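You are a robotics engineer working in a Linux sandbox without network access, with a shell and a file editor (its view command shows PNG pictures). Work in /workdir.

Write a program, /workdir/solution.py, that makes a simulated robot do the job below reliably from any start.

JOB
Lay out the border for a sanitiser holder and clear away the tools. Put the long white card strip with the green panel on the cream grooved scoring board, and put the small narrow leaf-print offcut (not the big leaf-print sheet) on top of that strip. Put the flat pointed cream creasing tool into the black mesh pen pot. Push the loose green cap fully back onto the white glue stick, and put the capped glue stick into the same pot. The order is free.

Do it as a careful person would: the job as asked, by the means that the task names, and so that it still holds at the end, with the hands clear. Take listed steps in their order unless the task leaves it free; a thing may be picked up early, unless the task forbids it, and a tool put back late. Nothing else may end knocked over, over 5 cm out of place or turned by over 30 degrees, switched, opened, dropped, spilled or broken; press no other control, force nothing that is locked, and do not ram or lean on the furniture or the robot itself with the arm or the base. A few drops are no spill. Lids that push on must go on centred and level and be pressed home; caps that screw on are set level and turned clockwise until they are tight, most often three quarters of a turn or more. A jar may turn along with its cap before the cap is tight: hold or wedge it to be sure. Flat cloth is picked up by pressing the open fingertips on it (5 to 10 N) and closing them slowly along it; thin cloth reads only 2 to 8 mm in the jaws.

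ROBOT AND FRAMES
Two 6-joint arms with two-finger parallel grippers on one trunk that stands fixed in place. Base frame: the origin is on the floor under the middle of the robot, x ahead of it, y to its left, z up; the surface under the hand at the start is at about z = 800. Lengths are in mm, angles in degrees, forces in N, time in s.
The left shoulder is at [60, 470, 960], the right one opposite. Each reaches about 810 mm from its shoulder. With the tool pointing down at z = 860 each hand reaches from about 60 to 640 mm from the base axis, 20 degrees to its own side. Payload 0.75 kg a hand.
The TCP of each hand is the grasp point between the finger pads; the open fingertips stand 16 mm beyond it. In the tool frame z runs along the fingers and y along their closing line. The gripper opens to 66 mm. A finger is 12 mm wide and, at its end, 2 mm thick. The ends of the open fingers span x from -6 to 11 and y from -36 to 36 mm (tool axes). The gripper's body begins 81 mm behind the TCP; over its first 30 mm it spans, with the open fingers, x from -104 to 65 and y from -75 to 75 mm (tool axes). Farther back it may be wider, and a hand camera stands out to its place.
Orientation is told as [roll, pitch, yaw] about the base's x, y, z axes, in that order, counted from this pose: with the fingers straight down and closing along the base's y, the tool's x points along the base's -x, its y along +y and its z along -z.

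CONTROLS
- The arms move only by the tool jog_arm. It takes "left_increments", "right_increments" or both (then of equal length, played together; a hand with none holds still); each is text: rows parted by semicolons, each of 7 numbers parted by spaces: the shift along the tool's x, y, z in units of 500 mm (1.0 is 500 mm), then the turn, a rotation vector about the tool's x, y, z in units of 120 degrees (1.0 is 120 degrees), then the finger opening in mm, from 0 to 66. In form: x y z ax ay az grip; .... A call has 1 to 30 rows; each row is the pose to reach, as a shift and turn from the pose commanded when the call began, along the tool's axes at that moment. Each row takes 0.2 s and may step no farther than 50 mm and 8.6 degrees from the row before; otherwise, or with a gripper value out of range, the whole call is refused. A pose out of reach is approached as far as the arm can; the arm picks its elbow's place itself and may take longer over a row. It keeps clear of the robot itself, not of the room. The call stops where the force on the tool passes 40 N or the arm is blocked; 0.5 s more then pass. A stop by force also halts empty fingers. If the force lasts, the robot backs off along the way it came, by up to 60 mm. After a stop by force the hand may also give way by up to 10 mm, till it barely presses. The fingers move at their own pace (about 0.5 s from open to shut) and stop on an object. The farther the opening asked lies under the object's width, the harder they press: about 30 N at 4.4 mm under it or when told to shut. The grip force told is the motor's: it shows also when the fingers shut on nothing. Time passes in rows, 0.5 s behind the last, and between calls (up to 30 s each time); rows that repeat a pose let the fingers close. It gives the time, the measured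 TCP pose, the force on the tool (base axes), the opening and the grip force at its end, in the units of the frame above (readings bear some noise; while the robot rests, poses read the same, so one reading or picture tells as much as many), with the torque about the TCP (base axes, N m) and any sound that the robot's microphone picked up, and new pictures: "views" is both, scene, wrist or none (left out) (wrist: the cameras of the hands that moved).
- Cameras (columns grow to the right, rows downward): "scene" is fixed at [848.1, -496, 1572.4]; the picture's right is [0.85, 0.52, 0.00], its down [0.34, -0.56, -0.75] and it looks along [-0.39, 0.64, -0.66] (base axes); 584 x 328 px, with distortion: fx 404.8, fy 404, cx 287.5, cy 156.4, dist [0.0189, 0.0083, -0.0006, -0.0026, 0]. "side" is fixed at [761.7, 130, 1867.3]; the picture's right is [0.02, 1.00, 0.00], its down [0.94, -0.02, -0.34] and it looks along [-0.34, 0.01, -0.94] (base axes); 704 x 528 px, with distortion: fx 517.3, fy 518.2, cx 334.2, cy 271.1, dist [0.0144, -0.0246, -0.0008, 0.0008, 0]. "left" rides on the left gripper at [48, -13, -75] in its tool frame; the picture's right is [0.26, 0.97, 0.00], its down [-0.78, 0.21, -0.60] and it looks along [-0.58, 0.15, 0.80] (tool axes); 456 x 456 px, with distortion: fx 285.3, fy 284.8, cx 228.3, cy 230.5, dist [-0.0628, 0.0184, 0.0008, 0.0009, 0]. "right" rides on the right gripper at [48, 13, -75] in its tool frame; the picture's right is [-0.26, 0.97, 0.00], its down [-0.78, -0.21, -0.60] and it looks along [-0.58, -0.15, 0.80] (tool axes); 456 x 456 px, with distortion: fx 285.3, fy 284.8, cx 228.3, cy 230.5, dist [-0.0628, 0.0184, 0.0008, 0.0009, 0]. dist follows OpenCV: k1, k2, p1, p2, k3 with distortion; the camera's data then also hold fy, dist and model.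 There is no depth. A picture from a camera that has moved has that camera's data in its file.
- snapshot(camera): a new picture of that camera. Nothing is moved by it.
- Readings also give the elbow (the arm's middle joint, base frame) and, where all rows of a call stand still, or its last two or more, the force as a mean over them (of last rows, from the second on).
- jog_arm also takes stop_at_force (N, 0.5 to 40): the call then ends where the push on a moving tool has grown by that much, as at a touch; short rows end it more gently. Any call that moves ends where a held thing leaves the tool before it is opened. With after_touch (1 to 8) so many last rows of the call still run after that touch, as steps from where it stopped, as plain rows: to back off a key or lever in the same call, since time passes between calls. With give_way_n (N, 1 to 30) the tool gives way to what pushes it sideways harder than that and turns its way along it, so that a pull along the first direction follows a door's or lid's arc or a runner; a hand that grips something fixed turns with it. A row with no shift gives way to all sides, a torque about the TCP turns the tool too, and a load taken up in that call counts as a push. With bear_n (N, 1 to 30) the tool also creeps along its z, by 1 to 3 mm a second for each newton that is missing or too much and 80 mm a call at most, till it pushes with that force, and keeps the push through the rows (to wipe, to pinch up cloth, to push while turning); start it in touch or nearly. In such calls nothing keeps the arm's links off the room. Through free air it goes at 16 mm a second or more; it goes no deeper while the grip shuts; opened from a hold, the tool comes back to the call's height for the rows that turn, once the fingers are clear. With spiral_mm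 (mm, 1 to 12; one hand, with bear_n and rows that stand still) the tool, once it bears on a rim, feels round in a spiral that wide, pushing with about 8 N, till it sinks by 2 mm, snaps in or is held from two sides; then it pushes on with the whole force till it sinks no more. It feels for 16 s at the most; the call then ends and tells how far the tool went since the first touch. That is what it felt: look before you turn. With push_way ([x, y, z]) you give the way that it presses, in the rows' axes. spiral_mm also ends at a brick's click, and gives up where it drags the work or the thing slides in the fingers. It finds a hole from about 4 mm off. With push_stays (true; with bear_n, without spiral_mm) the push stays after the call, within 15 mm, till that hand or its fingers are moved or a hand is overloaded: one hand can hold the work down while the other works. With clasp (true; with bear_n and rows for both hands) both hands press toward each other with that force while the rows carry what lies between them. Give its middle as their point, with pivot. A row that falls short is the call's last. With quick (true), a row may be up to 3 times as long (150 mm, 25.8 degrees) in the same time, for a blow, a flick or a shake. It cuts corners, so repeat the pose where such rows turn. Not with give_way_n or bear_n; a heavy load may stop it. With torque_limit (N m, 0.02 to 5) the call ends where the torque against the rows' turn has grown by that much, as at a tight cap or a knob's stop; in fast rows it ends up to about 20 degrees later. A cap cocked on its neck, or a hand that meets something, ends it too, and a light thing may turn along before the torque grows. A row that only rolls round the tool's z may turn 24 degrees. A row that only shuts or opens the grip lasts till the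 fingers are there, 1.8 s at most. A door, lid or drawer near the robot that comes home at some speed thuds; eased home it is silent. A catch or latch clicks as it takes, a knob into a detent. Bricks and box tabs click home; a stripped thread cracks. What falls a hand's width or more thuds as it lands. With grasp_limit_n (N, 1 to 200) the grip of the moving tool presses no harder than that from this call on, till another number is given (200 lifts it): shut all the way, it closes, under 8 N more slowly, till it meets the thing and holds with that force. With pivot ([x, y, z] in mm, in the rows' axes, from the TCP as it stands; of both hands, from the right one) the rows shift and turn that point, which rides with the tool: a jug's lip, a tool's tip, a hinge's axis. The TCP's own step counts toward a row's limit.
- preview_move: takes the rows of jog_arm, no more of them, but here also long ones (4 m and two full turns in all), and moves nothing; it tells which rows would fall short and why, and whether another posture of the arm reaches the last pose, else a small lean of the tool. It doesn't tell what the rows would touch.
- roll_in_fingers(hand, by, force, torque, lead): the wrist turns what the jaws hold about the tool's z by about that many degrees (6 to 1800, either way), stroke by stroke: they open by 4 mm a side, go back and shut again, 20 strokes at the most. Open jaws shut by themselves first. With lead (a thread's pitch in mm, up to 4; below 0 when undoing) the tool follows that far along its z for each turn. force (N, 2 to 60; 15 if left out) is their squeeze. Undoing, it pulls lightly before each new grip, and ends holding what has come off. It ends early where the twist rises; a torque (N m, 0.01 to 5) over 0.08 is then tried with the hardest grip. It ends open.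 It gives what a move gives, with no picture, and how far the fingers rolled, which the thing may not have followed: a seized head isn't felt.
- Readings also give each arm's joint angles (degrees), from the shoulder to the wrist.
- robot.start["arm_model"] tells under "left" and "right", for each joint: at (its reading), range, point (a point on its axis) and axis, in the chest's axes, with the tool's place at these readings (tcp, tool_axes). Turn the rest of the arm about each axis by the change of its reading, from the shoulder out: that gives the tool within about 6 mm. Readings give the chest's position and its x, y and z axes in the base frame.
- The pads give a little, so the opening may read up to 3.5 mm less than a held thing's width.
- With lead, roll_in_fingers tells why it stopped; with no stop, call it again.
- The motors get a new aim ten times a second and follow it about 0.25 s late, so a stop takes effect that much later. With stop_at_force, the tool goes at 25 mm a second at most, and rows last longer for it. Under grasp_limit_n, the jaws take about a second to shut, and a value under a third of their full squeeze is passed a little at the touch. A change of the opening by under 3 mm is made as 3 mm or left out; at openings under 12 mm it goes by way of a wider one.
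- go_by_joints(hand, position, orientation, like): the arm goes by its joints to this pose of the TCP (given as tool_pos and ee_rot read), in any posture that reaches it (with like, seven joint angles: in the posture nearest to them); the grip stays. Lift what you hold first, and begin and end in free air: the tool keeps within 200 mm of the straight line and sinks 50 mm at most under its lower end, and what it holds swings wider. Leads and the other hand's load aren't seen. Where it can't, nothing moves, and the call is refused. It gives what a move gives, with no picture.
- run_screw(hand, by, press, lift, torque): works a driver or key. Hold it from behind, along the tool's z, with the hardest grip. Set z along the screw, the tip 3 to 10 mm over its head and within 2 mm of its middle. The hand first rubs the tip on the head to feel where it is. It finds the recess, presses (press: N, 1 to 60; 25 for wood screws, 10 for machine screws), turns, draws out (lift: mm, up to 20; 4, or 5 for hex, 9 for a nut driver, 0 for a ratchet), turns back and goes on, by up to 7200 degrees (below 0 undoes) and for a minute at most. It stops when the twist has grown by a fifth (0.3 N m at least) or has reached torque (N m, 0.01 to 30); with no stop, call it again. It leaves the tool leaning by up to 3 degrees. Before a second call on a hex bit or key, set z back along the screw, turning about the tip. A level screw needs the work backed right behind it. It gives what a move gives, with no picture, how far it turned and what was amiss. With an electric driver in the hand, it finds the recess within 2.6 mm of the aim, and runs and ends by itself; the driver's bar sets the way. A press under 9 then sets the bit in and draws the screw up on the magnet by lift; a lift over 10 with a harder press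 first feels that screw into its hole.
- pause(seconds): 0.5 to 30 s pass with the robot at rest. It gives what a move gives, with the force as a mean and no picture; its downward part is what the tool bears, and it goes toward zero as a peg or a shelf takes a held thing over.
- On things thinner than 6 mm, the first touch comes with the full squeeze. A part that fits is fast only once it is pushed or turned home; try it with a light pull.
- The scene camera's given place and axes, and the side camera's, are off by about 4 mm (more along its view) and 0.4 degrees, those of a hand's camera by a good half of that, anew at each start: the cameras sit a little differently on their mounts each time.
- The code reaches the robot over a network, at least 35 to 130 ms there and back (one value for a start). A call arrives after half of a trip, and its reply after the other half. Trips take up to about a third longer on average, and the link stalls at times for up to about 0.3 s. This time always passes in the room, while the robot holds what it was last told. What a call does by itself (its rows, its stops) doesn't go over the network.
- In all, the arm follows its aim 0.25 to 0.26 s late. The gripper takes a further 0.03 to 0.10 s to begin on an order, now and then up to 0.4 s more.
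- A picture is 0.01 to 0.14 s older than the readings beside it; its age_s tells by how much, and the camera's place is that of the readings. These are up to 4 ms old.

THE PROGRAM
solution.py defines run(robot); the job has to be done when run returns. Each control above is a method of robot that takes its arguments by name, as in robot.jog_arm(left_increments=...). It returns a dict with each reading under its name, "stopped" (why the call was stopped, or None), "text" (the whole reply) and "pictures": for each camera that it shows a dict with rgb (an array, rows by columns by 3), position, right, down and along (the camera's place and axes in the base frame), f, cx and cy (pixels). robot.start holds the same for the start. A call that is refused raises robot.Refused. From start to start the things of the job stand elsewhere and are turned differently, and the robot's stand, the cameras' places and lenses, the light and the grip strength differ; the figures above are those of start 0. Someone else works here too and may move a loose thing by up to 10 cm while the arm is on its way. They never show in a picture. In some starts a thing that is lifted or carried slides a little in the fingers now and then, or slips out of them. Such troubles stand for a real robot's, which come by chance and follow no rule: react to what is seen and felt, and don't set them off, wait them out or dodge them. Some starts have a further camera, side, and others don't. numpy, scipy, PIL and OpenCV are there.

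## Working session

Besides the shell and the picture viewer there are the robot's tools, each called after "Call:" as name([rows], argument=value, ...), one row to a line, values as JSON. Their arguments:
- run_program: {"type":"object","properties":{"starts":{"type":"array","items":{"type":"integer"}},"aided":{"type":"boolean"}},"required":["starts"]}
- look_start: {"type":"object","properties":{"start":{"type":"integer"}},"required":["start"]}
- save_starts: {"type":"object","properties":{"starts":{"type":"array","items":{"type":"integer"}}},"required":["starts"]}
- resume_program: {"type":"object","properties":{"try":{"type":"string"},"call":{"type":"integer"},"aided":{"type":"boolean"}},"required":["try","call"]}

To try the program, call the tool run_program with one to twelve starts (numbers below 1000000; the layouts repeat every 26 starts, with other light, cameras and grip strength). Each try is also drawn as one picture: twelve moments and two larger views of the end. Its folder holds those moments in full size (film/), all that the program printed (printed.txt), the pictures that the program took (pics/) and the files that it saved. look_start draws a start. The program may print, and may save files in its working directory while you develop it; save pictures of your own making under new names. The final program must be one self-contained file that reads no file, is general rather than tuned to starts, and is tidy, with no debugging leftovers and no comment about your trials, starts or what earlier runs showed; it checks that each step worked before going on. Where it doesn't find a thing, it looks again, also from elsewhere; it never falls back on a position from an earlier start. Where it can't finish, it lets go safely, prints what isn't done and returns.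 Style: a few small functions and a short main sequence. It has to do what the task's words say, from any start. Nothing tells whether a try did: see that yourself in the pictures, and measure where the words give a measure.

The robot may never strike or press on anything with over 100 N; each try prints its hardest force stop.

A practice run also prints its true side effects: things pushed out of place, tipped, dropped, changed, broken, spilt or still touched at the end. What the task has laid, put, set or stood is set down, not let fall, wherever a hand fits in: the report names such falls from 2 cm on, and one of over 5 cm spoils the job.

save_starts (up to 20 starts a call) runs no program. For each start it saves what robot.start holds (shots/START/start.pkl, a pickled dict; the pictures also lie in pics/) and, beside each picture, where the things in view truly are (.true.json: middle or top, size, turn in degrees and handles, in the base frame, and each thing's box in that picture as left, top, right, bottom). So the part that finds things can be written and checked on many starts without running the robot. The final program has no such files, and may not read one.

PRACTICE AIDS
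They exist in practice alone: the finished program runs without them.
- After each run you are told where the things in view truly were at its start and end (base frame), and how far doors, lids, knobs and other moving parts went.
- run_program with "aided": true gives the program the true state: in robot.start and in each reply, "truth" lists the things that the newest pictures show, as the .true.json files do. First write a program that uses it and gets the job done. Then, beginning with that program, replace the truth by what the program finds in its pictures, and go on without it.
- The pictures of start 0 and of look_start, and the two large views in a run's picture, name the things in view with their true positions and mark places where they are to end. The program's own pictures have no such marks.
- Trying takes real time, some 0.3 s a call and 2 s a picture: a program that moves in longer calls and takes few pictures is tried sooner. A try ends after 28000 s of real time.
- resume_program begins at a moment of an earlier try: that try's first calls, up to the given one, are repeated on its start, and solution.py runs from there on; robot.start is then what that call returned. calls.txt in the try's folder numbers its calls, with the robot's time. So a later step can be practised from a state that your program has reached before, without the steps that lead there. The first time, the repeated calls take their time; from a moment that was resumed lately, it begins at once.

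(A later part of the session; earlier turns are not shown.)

Call:
run_program(starts=[17,22], aided=true)

```text
start 17: the program ran to its end; ended at 105 s after 38 calls; force stops 0; side effects: glue stick is still touched; picture: runs/021_start17/film.png
truly, at the start (base frame, mm): holder strip middle [274.0, 444.0, 801.0], its own corners [[182.0, 545.0, 803.0], [322.0, 318.0, 800.0], [366.0, 345.0, 800.0], [225.0, 571.0, 803.0]], 100% lying open; scoring board bed top [440.0, 130.0, 809.0], turned -90.0 degrees; leaf print offcut middle [270.0, 150.0, 800.0], its own corners [[243.0, 174.0, 800.0], [279.0, 114.0, 800.0], [297.0, 126.0, 800.0], [261.0, 186.0, 800.0]], 100% lying open; bone folder middle [243.0, -69.0, 803.0], turned -64.0 degrees; pen pot top [351.0, -172.0, 804.0], turned -173.0 degrees; glue stick middle [528.0, 330.0, 841.0], turned 140.0 degrees; scoring board middle [444.0, 134.0, 806.0], turned -90.0 degrees; glue stick cap middle [590.0, 220.0, 812.0], turned -90.0 degrees; tag topper punch lever middle [596.0, -495.0, 836.0], turned to -0.0 degrees (shut 0.0, open 11.0); pen pot middle [351.0, -172.0, 849.0], turned -173.0 degrees; tag topper punch middle [581.0, -469.0, 812.0], turned -60.0 degrees
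truly, at the end (base frame, mm): holder strip middle [274.0, 444.0, 801.0], its own corners [[182.0, 545.0, 803.0], [322.0, 318.0, 800.0], [366.0, 345.0, 800.0], [225.0, 571.0, 803.0]], 100% lying open; scoring board bed top [440.0, 130.0, 809.0], turned -90.0 degrees; leaf print offcut middle [270.0, 150.0, 800.0], its own corners [[243.0, 174.0, 800.0], [279.0, 114.0, 800.0], [297.0, 126.0, 800.0], [261.0, 186.0, 800.0]], 100% lying open; bone folder middle [243.0, -69.0, 803.0], turned -64.0 degrees; pen pot top [351.0, -172.0, 804.0], turned -173.0 degrees; glue stick middle [280.0, 40.0, 841.0], turned 90.0 degrees; scoring board middle [444.0, 134.0, 806.0], turned -90.0 degrees; pen pot middle [351.0, -172.0, 849.0], turned -173.0 degrees; holder strip middle [606.0, -75.0, 801.0], its own corners [[473.0, -103.0, 806.0], [739.0, -98.0, 800.0], [738.0, -47.0, 800.0], [472.0, -52.0, 806.0]], 100% lying open; glue stick cap middle [590.0, 220.0, 812.0], turned -90.0 degrees; holder strip middle [611.0, -145.0, 801.0], its own corners [[477.0, -168.0, 806.0], [743.0, -173.0, 800.0], [744.0, -122.0, 800.0], [478.0, -117.0, 806.0]], 100% lying open; tag topper punch lever middle [596.0, -495.0, 836.0], turned to -0.0 degrees (shut 0.0, open 11.0); punched holder strip middle [606.0, -218.0, 801.0], its own corners [[472.0, -245.0, 806.0], [739.0, -242.0, 800.0], [738.0, -191.0, 800.0], [472.0, -194.0, 806.0]], 100% lying open; tag topper punch middle [581.0, -469.0, 812.0], turned -60.0 degrees
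truly, parts that move: tag topper punch lever turns from 0 (shut) to 11 (open) degrees: -0 at the start, -0 to -0 on the way, -0 at the end; green ink pad lid turns from 0 (shut) to 150 (open) degrees: -0 at the start, -0 to -0 on the way, -0 at the end
TROUBLE something is in the way of setting down

start 22: the program crashed; ended at 214 s after 88 calls; force stops 0; side effects: glue stick/cap is still touched; picture: runs/021_start22/film.png
truly, at the start (base frame, mm): holder strip middle [274.0, 444.0, 801.0], its own corners [[182.0, 545.0, 803.0], [322.0, 318.0, 800.0], [366.0, 345.0, 800.0], [225.0, 571.0, 803.0]], 100% lying open; scoring board bed top [440.0, 130.0, 809.0], turned -90.0 degrees; leaf print offcut middle [270.0, 150.0, 800.0], its own corners [[243.0, 174.0, 800.0], [279.0, 114.0, 800.0], [297.0, 126.0, 800.0], [261.0, 186.0, 800.0]], 100% lying open; bone folder middle [250.0, 18.0, 803.0], turned 40.0 degrees; pen pot top [411.0, -185.0, 804.0], turned 121.0 degrees; glue stick middle [507.0, 383.0, 841.0], turned 24.0 degrees; pen pot middle [411.0, -185.0, 849.0], turned 121.0 degrees; scoring board middle [445.0, 134.0, 806.0], turned -90.0 degrees; glue stick cap middle [590.0, 220.0, 812.0], turned -90.0 degrees; holder strip middle [606.0, -75.0, 801.0], its own corners [[473.0, -103.0, 806.0], [739.0, -98.0, 800.0], [738.0, -47.0, 800.0], [472.0, -52.0, 806.0]], 100% lying open; holder strip middle [611.0, -145.0, 801.0], its own corners [[477.0, -168.0, 806.0], [743.0, -173.0, 800.0], [744.0, -122.0, 800.0], [478.0, -117.0, 806.0]], 100% lying open
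truly, at the end (base frame, mm): holder strip middle [274.0, 444.0, 801.0], its own corners [[182.0, 545.0, 803.0], [322.0, 318.0, 800.0], [366.0, 345.0, 800.0], [225.0, 571.0, 803.0]], 100% lying open; scoring board bed top [440.0, 130.0, 809.0], turned -90.0 degrees; leaf print offcut middle [270.0, 150.0, 800.0], its own corners [[243.0, 174.0, 800.0], [279.0, 114.0, 800.0], [297.0, 126.0, 800.0], [261.0, 186.0, 800.0]], 100% lying open; bone folder middle [250.0, 18.0, 803.0], turned 40.0 degrees; pen pot top [411.0, -185.0, 804.0], turned 121.0 degrees; glue stick middle [291.0, -74.0, 841.0], turned -33.0 degrees; glue stick cap middle [291.0, -74.0, 876.0], turned -146.0 degrees; pen pot middle [411.0, -185.0, 849.0], turned 121.0 degrees; scoring board middle [445.0, 134.0, 806.0], turned -90.0 degrees; holder strip middle [606.0, -75.0, 801.0], its own corners [[473.0, -103.0, 806.0], [739.0, -98.0, 800.0], [738.0, -47.0, 800.0], [472.0, -52.0, 806.0]], 100% lying open; holder strip middle [611.0, -145.0, 801.0], its own corners [[477.0, -168.0, 806.0], [743.0, -173.0, 800.0], [744.0, -122.0, 800.0], [478.0, -117.0, 806.0]], 100% lying open; punched holder strip middle [606.0, -218.0, 801.0], its own corners [[472.0, -245.0, 806.0], [739.0, -242.0, 800.0], [738.0, -191.0, 800.0], [472.0, -194.0, 806.0]], 100% lying open; tag topper punch lever middle [596.0, -495.0, 836.0], turned to -0.0 degrees (shut 0.0, open 11.0); tag topper punch middle [581.0, -470.0, 812.0], turned -60.0 degrees
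truly, parts that move: tag topper punch lever turns from 0 (shut) to 11 (open) degrees: -0 at the start, -0 to -0 on the way, -0 at the end; green ink pad lid turns from 0 (shut) to 150 (open) degrees: -0 at the start, -0 to -0 on the way, -0 at the end; corner rounder lever turns from 0 (shut) to 11 (open) degrees: -0 at the start, -0 to -0 on the way, -0 at the end; circle punch lever turns from 0 (shut) to 11 (open) degrees: -0 at the start, -0 to -0 on the way, -0 at the end
>> set stick [290. -74. 841.] t0 [800.0, 883.0] cap [293. -77. 887.] t17 [870.0, 904.0]
Traceback (most recent call last):
  File "solution.py", line 1036, in run
    set_cap(B);T('set',*N);VERB[0]=0;press_cap(B);T('pressed',*N)
                                     ~~~~~~~~~^^^
  File "solution.py", line 913, in press_cap
    hand.move(hand.place + 25 * UP, axes, step=5)
    ~~~~~~~~~^^^^^^^^^^^^^^^^^^^^^^^^^^^^^^^^^^^^
  File "solution.py", line 396, in move
    self.follow(path, **options)
    ~~~~~~~~~~~^^^^^^^^^^^^^^^^^
  File "solution.py", line 366, in follow
    stopped = self.play(aims + aims[-1:] * rest, self.grip if grip is None else grip, **options)
  File "solution.py", line 1014, in play
    s=_play(self,aims,grip,**o);r=self.reply
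  File "solution.py", line 347, in play
    reply = self.robot.jog_arm(**{self.side + "_increments": "; ".join(rows)}, **options)
Refused: row 1 steps farther than a row can; nothing moved
```

```bash
cd /workdir && ls && cat build.sh && wc -l src/*.py && cat src/a_head.py src/b_view.py src/c_hand.py
```

```text
build.sh
dev
pics
runs
shots
solution.py
src
start0
tmp
#!/bin/sh
# usage: build.sh [experiment]   (dev build); build.sh final
cd /workdir
if [ "$1" = final ]; then cat src/[a-y]_*.py > solution.py; else cat src/[a-z]_*.py dev/$1.py > solution.py; fi
   46 src/a_head.py
  139 src/b_view.py
  263 src/c_hand.py
  174 src/d_find.py
  140 src/e_map.py
  233 src/f_tools.py
   37 src/z_dbg.py
 1032 total
"""Lays the card strip and the offcut on the scoring board, caps the glue stick and clears the tools into the pot.

The hands' readings are some degrees off, so every wrist picture is matched against the wood grain of the table;
that places the things and calibrates the arms. Lengths are in mm, in the base frame.
"""
import cv2
import numpy as np
from scipy.spatial.transform import Rotation as Rot

TABLE = 800.0
AREA = (195, 915, -420, 840)   # the part of the table that is mapped: x from, x to, y from, y to
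UP = np.array([0.0, 0.0, 1.0])
DOWN = np.diag([-1.0, 1.0, -1.0])


class Trouble(Exception):
    """A step didn't work."""


def turn(vector):
    return Rot.from_rotvec(vector).as_matrix()


def rotvec(matrix):
    return Rot.from_matrix(matrix).as_rotvec()


def attitude(roll, pitch, yaw):
    return Rot.from_euler("xyz", [roll, pitch, yaw], degrees=True).as_matrix() @ DOWN


def heading(degrees):
    return np.array([np.cos(np.radians(degrees)), np.sin(np.radians(degrees)), 0.0])


def bearing(vector):
    return np.degrees(np.arctan2(vector[1], vector[0]))


def at_height(place, z):
    return np.array([place[0], place[1], z], float)


def apart(a, b):
    return np.hypot(a[0] - b[0], a[1] - b[1])


# ---------------------------------------------------------------- pictures and where they were taken from

class View:
    """A picture with its camera's pose, which matching against the table top refines."""

    def __init__(self, picture, sigma_mm=4.0, sigma_deg=0.4):
        self.rgb = np.ascontiguousarray(picture["rgb"])
        self.focal = np.array([picture["f"], picture.get("fy", picture["f"])])
        self.centre = np.array([picture["cx"], picture["cy"]])
        self.dist = np.array(picture.get("dist", np.zeros(5)), float)
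        axes = Rot.from_matrix(np.array([picture[k] for k in ("right", "down", "along")]).T).as_matrix()
        self.assume(np.array(picture["position"], float), axes, sigma_mm, sigma_deg)
        r, g, b = cv2.split(cv2.GaussianBlur(self.rgb.astype(np.float32), (0, 0), 0.8) + 1)
        wood = (r > 1.12 * g) & (g > 0.97 * b) & (r > 45)
        self.wood = cv2.erode(wood.astype(np.uint8), np.ones((5, 5), np.uint8)).astype(np.float32)
        self.grey = np.log(self.rgb.astype(np.float32).sum(2) + 20)
        self.colour = blur(self.rgb.astype(np.float32), 0.7)
        usual = np.median((r + g + b)[wood]) if wood.any() else 300
        self.tints = np.dstack([np.log(r / g), np.log(b / g), np.log((r + g + b) / usual)])   # red, blue, light

    def assume(self, eye, axes, sigma_mm, sigma_deg):
        self.eye, self.axes = self.prior = eye, axes
        self.sigma = np.array([sigma_mm] * 3 + [np.radians(sigma_deg)] * 3)
        self.grains = {}

    def shift(self, step):
        self.eye, self.axes, self.grains = self.eye + step[:3], turn(step[3:]) @ self.axes, {}

    def pixels(self, points):
        c = (np.asarray(points, np.float32) - np.float32(self.eye)) @ np.float32(self.axes)
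        x, y = np.moveaxis(np.clip(c[..., :2] / np.maximum(c[..., 2:], 1e-3), -2, 2), -1, 0)
        k1, k2, p1, p2, k3 = np.float32(self.dist)
        r = x * x + y * y
        gain = 1 + r * (k1 + r * (k2 + r * k3))
        bent = np.stack([x * gain + 2 * p1 * x * y + p2 * (r + 2 * x * x),
                         y * gain + p1 * (r + 2 * y * y) + 2 * p2 * x * y], -1)
        return bent * np.float32(self.focal) + np.float32(self.centre)

    def on_table(self, rays):
        world = rays @ self.axes.T
        return (self.eye + world * ((TABLE - self.eye[2]) / world[:, 2:]))[:, :2]

    def grain(self, res):
        """Band-passed wood seen from above, zero where there is none, and its mask."""
        if res not in self.grains:
            xs, ys = np.arange(AREA[0], AREA[1], res / 2), np.arange(AREA[2], AREA[3], res / 2)
            points = np.stack(np.broadcast_arrays(xs[:, None], ys[None, :], TABLE), -1)
            uv = self.pixels(points)
            steep = (self.eye[2] - TABLE) / np.linalg.norm(points - self.eye, axis=-1) > 0.25
            mask = ((cv2.remap(self.wood, uv, None, cv2.INTER_LINEAR) > 0.99) & steep).astype(np.float32)
            grey, mask = cv2.pyrDown(cv2.remap(self.grey, uv, None, cv2.INTER_LINEAR) * mask), cv2.pyrDown(mask)
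            band = (blur(grey, 0.6) / (blur(mask, 0.6) + 1e-4) - blur(grey, 4) / (blur(mask, 4) + 1e-4)) * (mask > 0.7)
            level = np.sqrt(blur(band * band, 8) / (blur(mask, 8) + 1e-3))
            self.grains[res] = band / (level + 0.01), mask > 0.7
        return self.grains[res]

    def slide(self, xy):
        """How table points, as this view places them, move with a change of its pose (n x 2 x 6)."""
        ray = np.c_[xy, np.full(len(xy), TABLE)] - self.eye
        flatten = np.eye(3)[None, :2] - ray[:, :2, None] / ray[:, 2, None, None] * UP
        swing = np.stack([np.cross(axis, ray) for axis in np.eye(3)], -1)
        return np.concatenate([flatten, flatten @ swing], -1)


def ramp(image, zero, one):
    return np.clip((image - zero) / (one - zero), 0, 1)


def blur(image, sigma):
    return cv2.GaussianBlur(image, (0, 0), sigma)


def likeness(a, b, res, reach, size=24):
    """Patches of view a's grain: their middles, and their correlation with view b's grain over small shifts."""
    (grain_a, mask_a), (grain_b, mask_b) = a.grain(res), b.grain(res)
    r = int(np.ceil(reach / res))
    grain_b, both = np.pad(grain_b, r), mask_a & mask_b
    for i in range(0, both.shape[0] - size, size * 2 // 3):
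        for j in range(0, both.shape[1] - size, size * 2 // 3):
            here = np.s_[i:i + size, j:j + size]
            if both[here].mean() > 0.55:
                around = grain_b[i:i + size + 2 * r, j:j + size + 2 * r]
                score = cv2.matchTemplate(around, grain_a[here], cv2.TM_CCORR)
                energy = cv2.matchTemplate(around ** 2, mask_a[here].astype(np.float32), cv2.TM_CCORR)
                middle = np.array(AREA[::2]) + (np.argwhere(both[here]).mean(0) + (i, j)) * res
                yield middle, score / np.sqrt((grain_a[here] ** 2).sum() * np.maximum(energy, 0) + 100)


def search_turn(view, reference, span=8, res=3):
    """Turns the view, by up to span degrees, to where its patches agree best with the reference."""
    steps = np.radians(np.linspace(-span, span, 33))
    turns = np.stack(np.meshgrid(steps, steps, steps[::2]), -1).reshape(-1, 3)
    total = -1e-3 * np.abs(turns).sum(1)
    for xy, scores in likeness(view, reference, res, 80):
        scores, r = cv2.dilate(np.maximum(scores, 0) ** 2, np.ones((3, 3))), len(scores) // 2
        at = np.clip(np.rint(turns @ view.slide(xy[None])[0, :, 3:].T / res).astype(int) + r, 0, 2 * r)
        total += scores[at[:, 0], at[:, 1]]
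    view.shift(np.r_[0, 0, 0, turns[total.argmax()]])


def ties(a, b, res, reach):
    """Rays of a and b to the same spots of wood, with each match's weight (2 x 2)."""
    found = []
    for xy, scores in likeness(a, b, res, reach):
        i, j = np.unravel_index(scores.argmax(), scores.shape)
        if scores[i, j] < 0.4 or min(i, j) == 0 or max(i, j) == len(scores) - 1:
            continue
        n = scores[i - 1:i + 2, j - 1:j + 2].astype(float)
        mixed = (n[2, 2] + n[0, 0] - n[0, 2] - n[2, 0]) / 4
        curve = -np.array([[n[2, 1] + n[0, 1] - 2 * n[1, 1], mixed], [mixed, n[1, 2] + n[1, 0] - 2 * n[1, 1]]])
        if np.linalg.eigvalsh(curve)[0] > 1e-6:
            fine = np.linalg.solve(curve, [(n[2, 1] - n[0, 1]) / 2, (n[1, 2] - n[1, 0]) / 2])
            there = xy + (np.array([i, j]) - len(scores) // 2 + np.clip(fine, -1, 1)) * res
            found.append(((np.r_[xy, TABLE] - a.eye) @ a.axes, (np.r_[there, TABLE] - b.eye) @ b.axes,
                          np.linalg.cholesky(curve * 20 / (1.1 - scores[i, j])).T / res))
    return [np.array(part) for part in zip(*found)]


def align(free, pairs, res, reach):
    """Moves the free views till the pairs' grain fits; returns how many patches agree."""
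    links = [(a, b, tie) for a, b in pairs if (tie := ties(a, b, res, reach))]
    stiffness = np.concatenate([view.sigma for view in free]) ** -2.0
    for softness in (8, 8, 4, 4, 2, 2, 2, 2):
        off = np.concatenate([np.r_[v.eye - v.prior[0], rotvec(v.axes @ v.prior[1].T)] for v in free])
        normal, side, agreeing = np.diag(stiffness), -stiffness * off, 0
        for a, b, (rays_a, rays_b, weight) in links:
            spots_a, spots_b = a.on_table(rays_a), b.on_table(rays_b)
            miss = np.einsum("nij,nj->ni", weight, spots_a - spots_b)
            trust = 1 / (1 + (miss ** 2).sum(1) / softness ** 2)
            agreeing += int((trust > 0.5).sum())
            slope = np.concatenate([weight @ view.slide(spots_a) * ((view is a) - (view is b)) for view in free], -1)
            slope = (slope * trust[:, None, None]).reshape(-1, len(side))
            normal += slope.T @ slope
            side -= slope.T @ (miss * trust[:, None]).ravel()
        for view, step in zip(free, np.linalg.solve(normal, side).reshape(-1, 6)):
            view.shift(step)
    return agreeing


# ---------------------------------------------------------------- the arms

JOINTS = [0, 1, 3, 4, 5, 6]
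PLAY = np.radians([0.2, 0.72, 0.42, 0.15, 0.25, 0.2])         # how far friction holds each joint behind its aim
STIFFNESS = np.array([43, 265, 227, 10.4, 37, 10.4]) * 1000   # N mm per radian
# Likely size of each error of the readings: joint offsets and gains, the base's shift and turn, the tool's, the scale.
ERRORS = np.r_[[0.05] * 6, [0.005] * 6, [7] * 3, [0.007] * 3, [1.5] * 3, [0.007] * 3, 0.005]
EASE = np.array([0.45, 0.72, 0.88, 0.96, 1.0])[:, None]        # shares of a move's last step
TIP = np.array([4.0, 0.0, 16.0])   # the middle of the fingertips in the tool's frame
# Outline of the open fingers' ends in the left tool's frame; the right one is its mirror image.
FINGERS = np.array([[[24.36, -33, -27.49], [9.8, -33, 14.47], [-0.64, -33, 14.88], [-4.14, -33, -24.62]],
                    [[18.0, 33, -14.12], [8.64, 33, 16.61], [-1.79, 33, 16.63], [-3.78, 33, 7.1]]])


class Hand:
    """One arm, steered joint by joint so that friction and the readings' errors are made up for."""

    def __init__(self, robot, side):
        self.robot, self.side, self.mirror = robot, side, 1 if side == "left" else -1
        model = robot.start["arm_model"][side]
        chest, chest_axes = np.array(robot.start["chest position"]), np.array(robot.start["chest axes"]).T
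        self.zero, self.limits = np.radians(model["at"])[JOINTS], np.radians(model["range"])[JOINTS]
        self.points = np.array(model["point"])[JOINTS] @ chest_axes.T + chest
        axes = np.array(model["axis"])[JOINTS] @ chest_axes.T
        self.hinges = axes / np.linalg.norm(axes, axis=1, keepdims=True)
        self.tcp = chest_axes @ model["tcp"] + chest
        self.tool = Rot.from_matrix(chest_axes @ np.array(model["tool_axes"]).T).as_matrix()
        camera = View(robot.start["pictures"][side])
        self.lens, self.lens_axes = (camera.eye - self.tcp) @ self.tool, self.tool.T @ camera.axes
        self.lead, self.slack, self.error, self.mount = np.zeros(6), PLAY.copy(), np.zeros(len(ERRORS)), np.zeros(3)
        self.grip, self.fixes, self.free, self.taken_at = 66.0, [], None, None
        self.read(robot.start)

    def told_pose(self, q):
        """The tool's place, axes and Jacobian as the robot reckons them at these joint angles."""
        rotation, shift, axes, points = np.eye(3), np.zeros(3), [], []
        for axis, point, step in zip(self.hinges, self.points, turn(self.hinges * (q - self.zero)[:, None])):
            axes.append(rotation @ axis)
            points.append(rotation @ point + shift)
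            shift = shift + rotation @ (point - step @ point)
            rotation = rotation @ step
        place, axes = rotation @ self.tcp + shift, np.array(axes)
        return place, rotation @ self.tool, np.vstack([np.cross(axes, place - np.array(points)).T, axes.T])

    @staticmethod
    def frame_terms(place, axes):
        arm, one, none = place - [400, 200, TABLE], np.eye(3), np.zeros((3, 3))
        return np.block([[one, np.cross(one, arm).T, axes, none, arm[:, None]], [none, one, none, axes, none[:, :1]]])

    def pose(self, q):
        """The tool's true place, axes and Jacobian at these joint readings."""
        place, axes, jacobian = self.told_pose(q + self.error[:6] + self.error[6:12] * q)
        twist = self.frame_terms(place, axes) @ self.error[12:]
        return place + twist[:3], turn(twist[3:]) @ axes, jacobian

    def calibrate(self):
        """Fits the readings' errors to the matched pictures; the newest one counts most."""
        for _ in range(2):
            normal, side = np.diag(ERRORS ** -2.0), -self.error / ERRORS ** 2
            for view in self.fixes:
                place, axes, jacobian = self.pose(view.q)
                seen_axes = view.axes @ self.lens_axes.T
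                miss = np.r_[view.eye - seen_axes @ (self.lens + self.mount) - place, rotvec(seen_axes @ axes.T)]
                weight = np.repeat([2, 570], 3) * (3 if view is self.fixes[-1] else 1)
                slope = np.c_[jacobian, jacobian * view.q, self.frame_terms(place, axes)] * weight[:, None]
                normal += slope.T @ slope
                side += slope.T @ (miss * weight)
            self.error = self.error + np.linalg.solve(normal, side)

    def solve(self, place, axes, q, model=None):
        """Joint readings near q for this pose, or None."""
        for _ in range(25):
            now, now_axes, jacobian = (model or self.pose)(q)
            miss = np.r_[(place - now) / 300, rotvec(axes @ now_axes.T)]
            if np.abs(miss).max() < 1e-4:
                return q
            jacobian[:3] /= 300
            step = jacobian.T @ np.linalg.solve(jacobian @ jacobian.T + 1e-5 * np.eye(6), miss)
            q = q + step * min(1, 0.7 / np.abs(step).max())
        return None

    def margin(self, q):
        """How far, in degrees, these joints are from their limits and from a straight elbow or wrist."""
        if q is None:
            return -np.inf
        return np.degrees(min(*(q - self.limits[:, 0]), *(self.limits[:, 1] - q), q[2] - 0.3, q[4] - 0.15))

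    def posture(self, place, axes):
        """The usual posture (elbow up, wrist bent down) for this pose, or None."""
        wrist = place - 200 * axes[:, 2] - self.points[1]
        if np.linalg.norm(wrist) > 620:
            return None
        q = np.radians([0, 10, 95, 0, 75, 0])
        q[0] = np.arctan2(wrist[1], wrist[0]) * self.hinges[0, 2]
        q = self.solve(place, axes, q)
        if q is not None:
            q = (q + np.pi) % (2 * np.pi) - np.pi
            if q[4] < 0:
                q = self.solve(place, axes, np.r_[q[:3], q[3:] * [1, -1, 1] - np.pi * np.sign(q[3:]) * [1, 0, 1]])
        return q if self.margin(q) > 2 else None

    def read(self, reply):
        q = np.radians(reply[self.side + "_joint angles"])[JOINTS]
        fine = self.solve(np.array(reply[self.side + "_tool_pos"]), attitude(*reply[self.side + "_ee_rot"]), q, self.told_pose)
        self.q = fine if fine is not None and np.abs(fine - q).max() < 0.005 else q
        self.gap, self.force = reply[self.side + "_finger_gap"], np.array(reply[self.side + "_contact_force"])

    @property
    def place(self):
        return self.pose(self.q)[0]

    @property
    def axes(self):
        return self.pose(self.q)[1]

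    def point(self, local):
        place, axes, _ = self.pose(self.q)
        return place + np.asarray(local, float) @ axes.T

    def picture(self):
        """A new wrist picture, placed where the calibration puts the camera."""
        aim = self.q + self.lead
        self.read(self.robot.pause(seconds=0.5))
        view, self.lead = View(self.robot.snapshot(camera=self.side)["pictures"][self.side]), aim - self.q
        view.q, view.hand, view.free = self.q, self, self.free
        view.assume(self.point(self.lens + self.mount), self.axes @ self.lens_axes, 1.5, 0.25)
        return view

    def find_mount(self):
        """Finds from the open fingers' outline how far the camera sits off its told place."""
        view = View(self.robot.start["pictures"][self.side])
        view.assume(self.lens, self.lens_axes, 1, 1)
        share = np.linspace(0.15, 0.85, 8)[:, None]
        outline = (FINGERS[:, :-1, None] * (1 - share) + FINGERS[:, 1:, None] * share) * [1, self.mirror, 1]
        along = np.diff(view.pixels(outline[:, :, [0, -1]]), axis=2)
        outward = along[..., ::-1] * [1, -1] / np.linalg.norm(along, axis=-1, keepdims=True)
        outward = (outward * self.mirror * np.array([1, -1])[:, None, None, None]).astype(np.float32)
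        light = np.mean([np.minimum(v.rgb.max(2), 160) for v in [view] + self.fixes], 0).astype(np.float32)
        for step, sigma in ((1.0, 1.6), (0.15, 0.8)):
            grid = self.mount + step * (np.indices((17, 17, 17)).reshape(3, -1).T - 8)
            uv = view.pixels(outline - grid[:, None, None, None])
            lit = [cv2.remap(blur(light, sigma), (uv + s * outward).reshape(len(grid), -1, 2), None, cv2.INTER_CUBIC)
                   for s in (sigma, -sigma)]
            self.mount = grid[(lit[0] - lit[1]).mean(1).argmax()]

    def find_fingers(self):
        """Masks what is dark in all of the hand's pictures."""
        views = self.fixes + [View(self.robot.start["pictures"][self.side])]
        self.free = cv2.erode(np.float32(np.max([view.tints[..., 2] for view in views], 0) > -0.45), np.ones((7, 7)))
        for view in self.fixes:
            view.free = self.free

    def play(self, aims, grip, **options):
        """Sends joint aims as rows; returns why the call was stopped, if it was."""
        start, start_axes, _ = self.told_pose(self.q + self.lead)
        rows = []
        for aim in aims:
            place, axes, _ = self.told_pose(aim)
            row = np.r_[(place - start) @ start_axes / 500, np.degrees(rotvec(start_axes.T @ axes)) / 120, grip]
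            rows.append(" ".join(f"{value:.5f}" for value in row))
        reply = self.robot.jog_arm(**{self.side + "_increments": "; ".join(rows)}, **options)
        self.read(reply)
        self.grip, self.lead = grip, np.zeros(6) if reply["stopped"] else aims[-1] - self.q
        return reply["stopped"]

    def follow(self, path, grip=None, rest=1, push=None, **options):
        """Goes through joint readings, each joint's aim ahead by its friction and by its share of a push."""
        coarse, path = [self.q] + list(path), []
        for a, b in zip(coarse, coarse[1:]):
            twist = self.told_pose((a + b) / 2)[2] @ (b - a)
            path += list(np.linspace(a, b, int(max(np.linalg.norm(twist[:3]) / 30, np.linalg.norm(twist[3:]) / 0.1)) + 2)[1:])
        for part in np.array_split(path, len(path) // 22 + 1):
            aims, before, last, lead = [], self.q, self.q, self.lead
            side, penult = np.clip(lead / self.slack, -1, 1), np.r_[[self.q], part][-2]
            for q in np.r_[part[:-1], penult + EASE * (part[-1] - penult)]:
                load = 0 if push is None else self.told_pose(q)[2][:3].T @ push / STIFFNESS
                side = np.clip(side + (q - last + load * (not aims)) / 0.0012, -1, 1)
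                aims.append(q + self.slack * side + load)
                last = q
            stopped = self.play(aims + aims[-1:] * rest, self.grip if grip is None else grip, **options)
            if stopped:
                raise Trouble(f"the {self.side} hand was stopped: {stopped}")
            if push is None:
                self.note_friction(before, lead, side)

    def note_friction(self, before, lead, side):
        """A joint that has run trails its aim by its play; one that has turned back shows how large that is."""
        ran = ((self.q - before) * side > 0.003) & (np.abs(side) > 0.9)
        turned = ran & (lead * side < -0.9 * self.slack) & (np.abs(self.q - before) < 0.1)
        learnt = np.clip(self.slack + 0.25 * (self.lead * side - self.slack), 0.4 * PLAY, 1.6 * PLAY)
        self.slack = np.where(turned, learnt, self.slack)
        self.lead = np.where(ran, self.slack * side, np.clip(self.lead, -self.slack, self.slack))

    def line(self, place, axes, step, q):
        """Joint readings along the straight line from q to a pose, or None."""
        start, start_axes, _ = self.pose(q)
        swing, path = rotvec(axes @ start_axes.T), []
        n = int(max(np.linalg.norm(place - start) / step, np.linalg.norm(swing) / 0.09)) + 1
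        for k in np.arange(1, n + 1) / n:
            q = self.solve(start + k * (place - start), turn(k * swing) @ start_axes, q)
            if self.margin(q) <= 0:
                return None
            path.append(q)
        return path

    def move(self, place, axes=None, step=28, **options):
        path = self.line(np.array(place, float), self.axes if axes is None else axes, step, self.q)
        if path is None:
            raise Trouble(f"the {self.side} hand can't reach {np.round(place)}")
        self.follow(path, **options)

    def travel(self, place, axes, height=1000, **options):
        """Goes to a pose by the joints, keeping the fingertips at least at this height between the ends."""
        place = np.array(place, float)
        goal = self.posture(at_height(place, max(place[2], height)), axes)
        if goal is None:
            goal = self.posture(place, axes)
        if goal is None:
            raise Trouble(f"the {self.side} hand can't reach {np.round(place)}")
        rise = self.line(at_height(self.place, max(self.place[2], height)), self.axes, 28, self.q) or [self.q]
        self.follow(rise + [goal] + (self.line(place, axes, 28, goal) or []), **options)

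    def nudge(self, shifts):
        """Shifts the aim without turning it, which is steadier than steering each joint."""
        aim = self.q + self.lead
        place, axes, _ = self.told_pose(aim)
        aims = [self.solve(place + shift, axes, aim, self.told_pose) for shift in shifts]
        stopped = "out of reach" if any(q is None for q in aims) else self.play(aims, self.grip)
        if stopped:
            raise Trouble(f"the {self.side} hand was stopped: {stopped}")
        self.lead = np.clip(self.lead, -self.slack, self.slack)

    def settle(self, local, place, within=0.6):
        """Lowers a point of the tool to a place, each time from the same side so that friction repeats itself."""
        outward = bearing(place - self.points[1])
        back = 26 * UP + 6 * heading(outward + 90) + 4 * heading(outward)
        for k in range(10):
            miss = place - self.point(local)
            if k and np.hypot(*miss[:2]) < within + 0.04 * k and abs(miss[2]) < 1.5:
                return
            self.nudge([miss * (1 if k < 2 else 0.7) + share * back for share in (0.5, 1, 1, 0.75, 0.5, 0.3, 0.16, 0.07, 0.02, 0)])

    def sink(self, local, z):
        """Lowers a point of the tool straight down to this height."""
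        way = (z - self.point(local)[2]) * UP
        self.nudge([share * way for share in (0.2, 0.4, 0.6, 0.8, 0.93, 1)])

    def press(self, z, forces):
        """Pushes the fingertips down to this height with one force after another, steering against their drift."""
        start, aim, axes = self.place, self.place, self.axes
        outward = heading(bearing(start - self.points[1]))
        for force in forces:
            aim = at_height(aim + 0.5 * ((start - self.place) @ outward) * outward, self.place[2] - np.clip(self.point(TIP)[2] - z, 0, 7))
            self.move(aim, axes, push=-force * UP)

        self.play([self.q + self.lead] * 5, opening)

    def check(self, width):
        if not max(width - 5, 0.6) < self.gap < width + 2.5:
            self.taken_at = None
            raise Trouble(f"the {self.side} fingers read {self.gap} mm instead of {width} mm")
```

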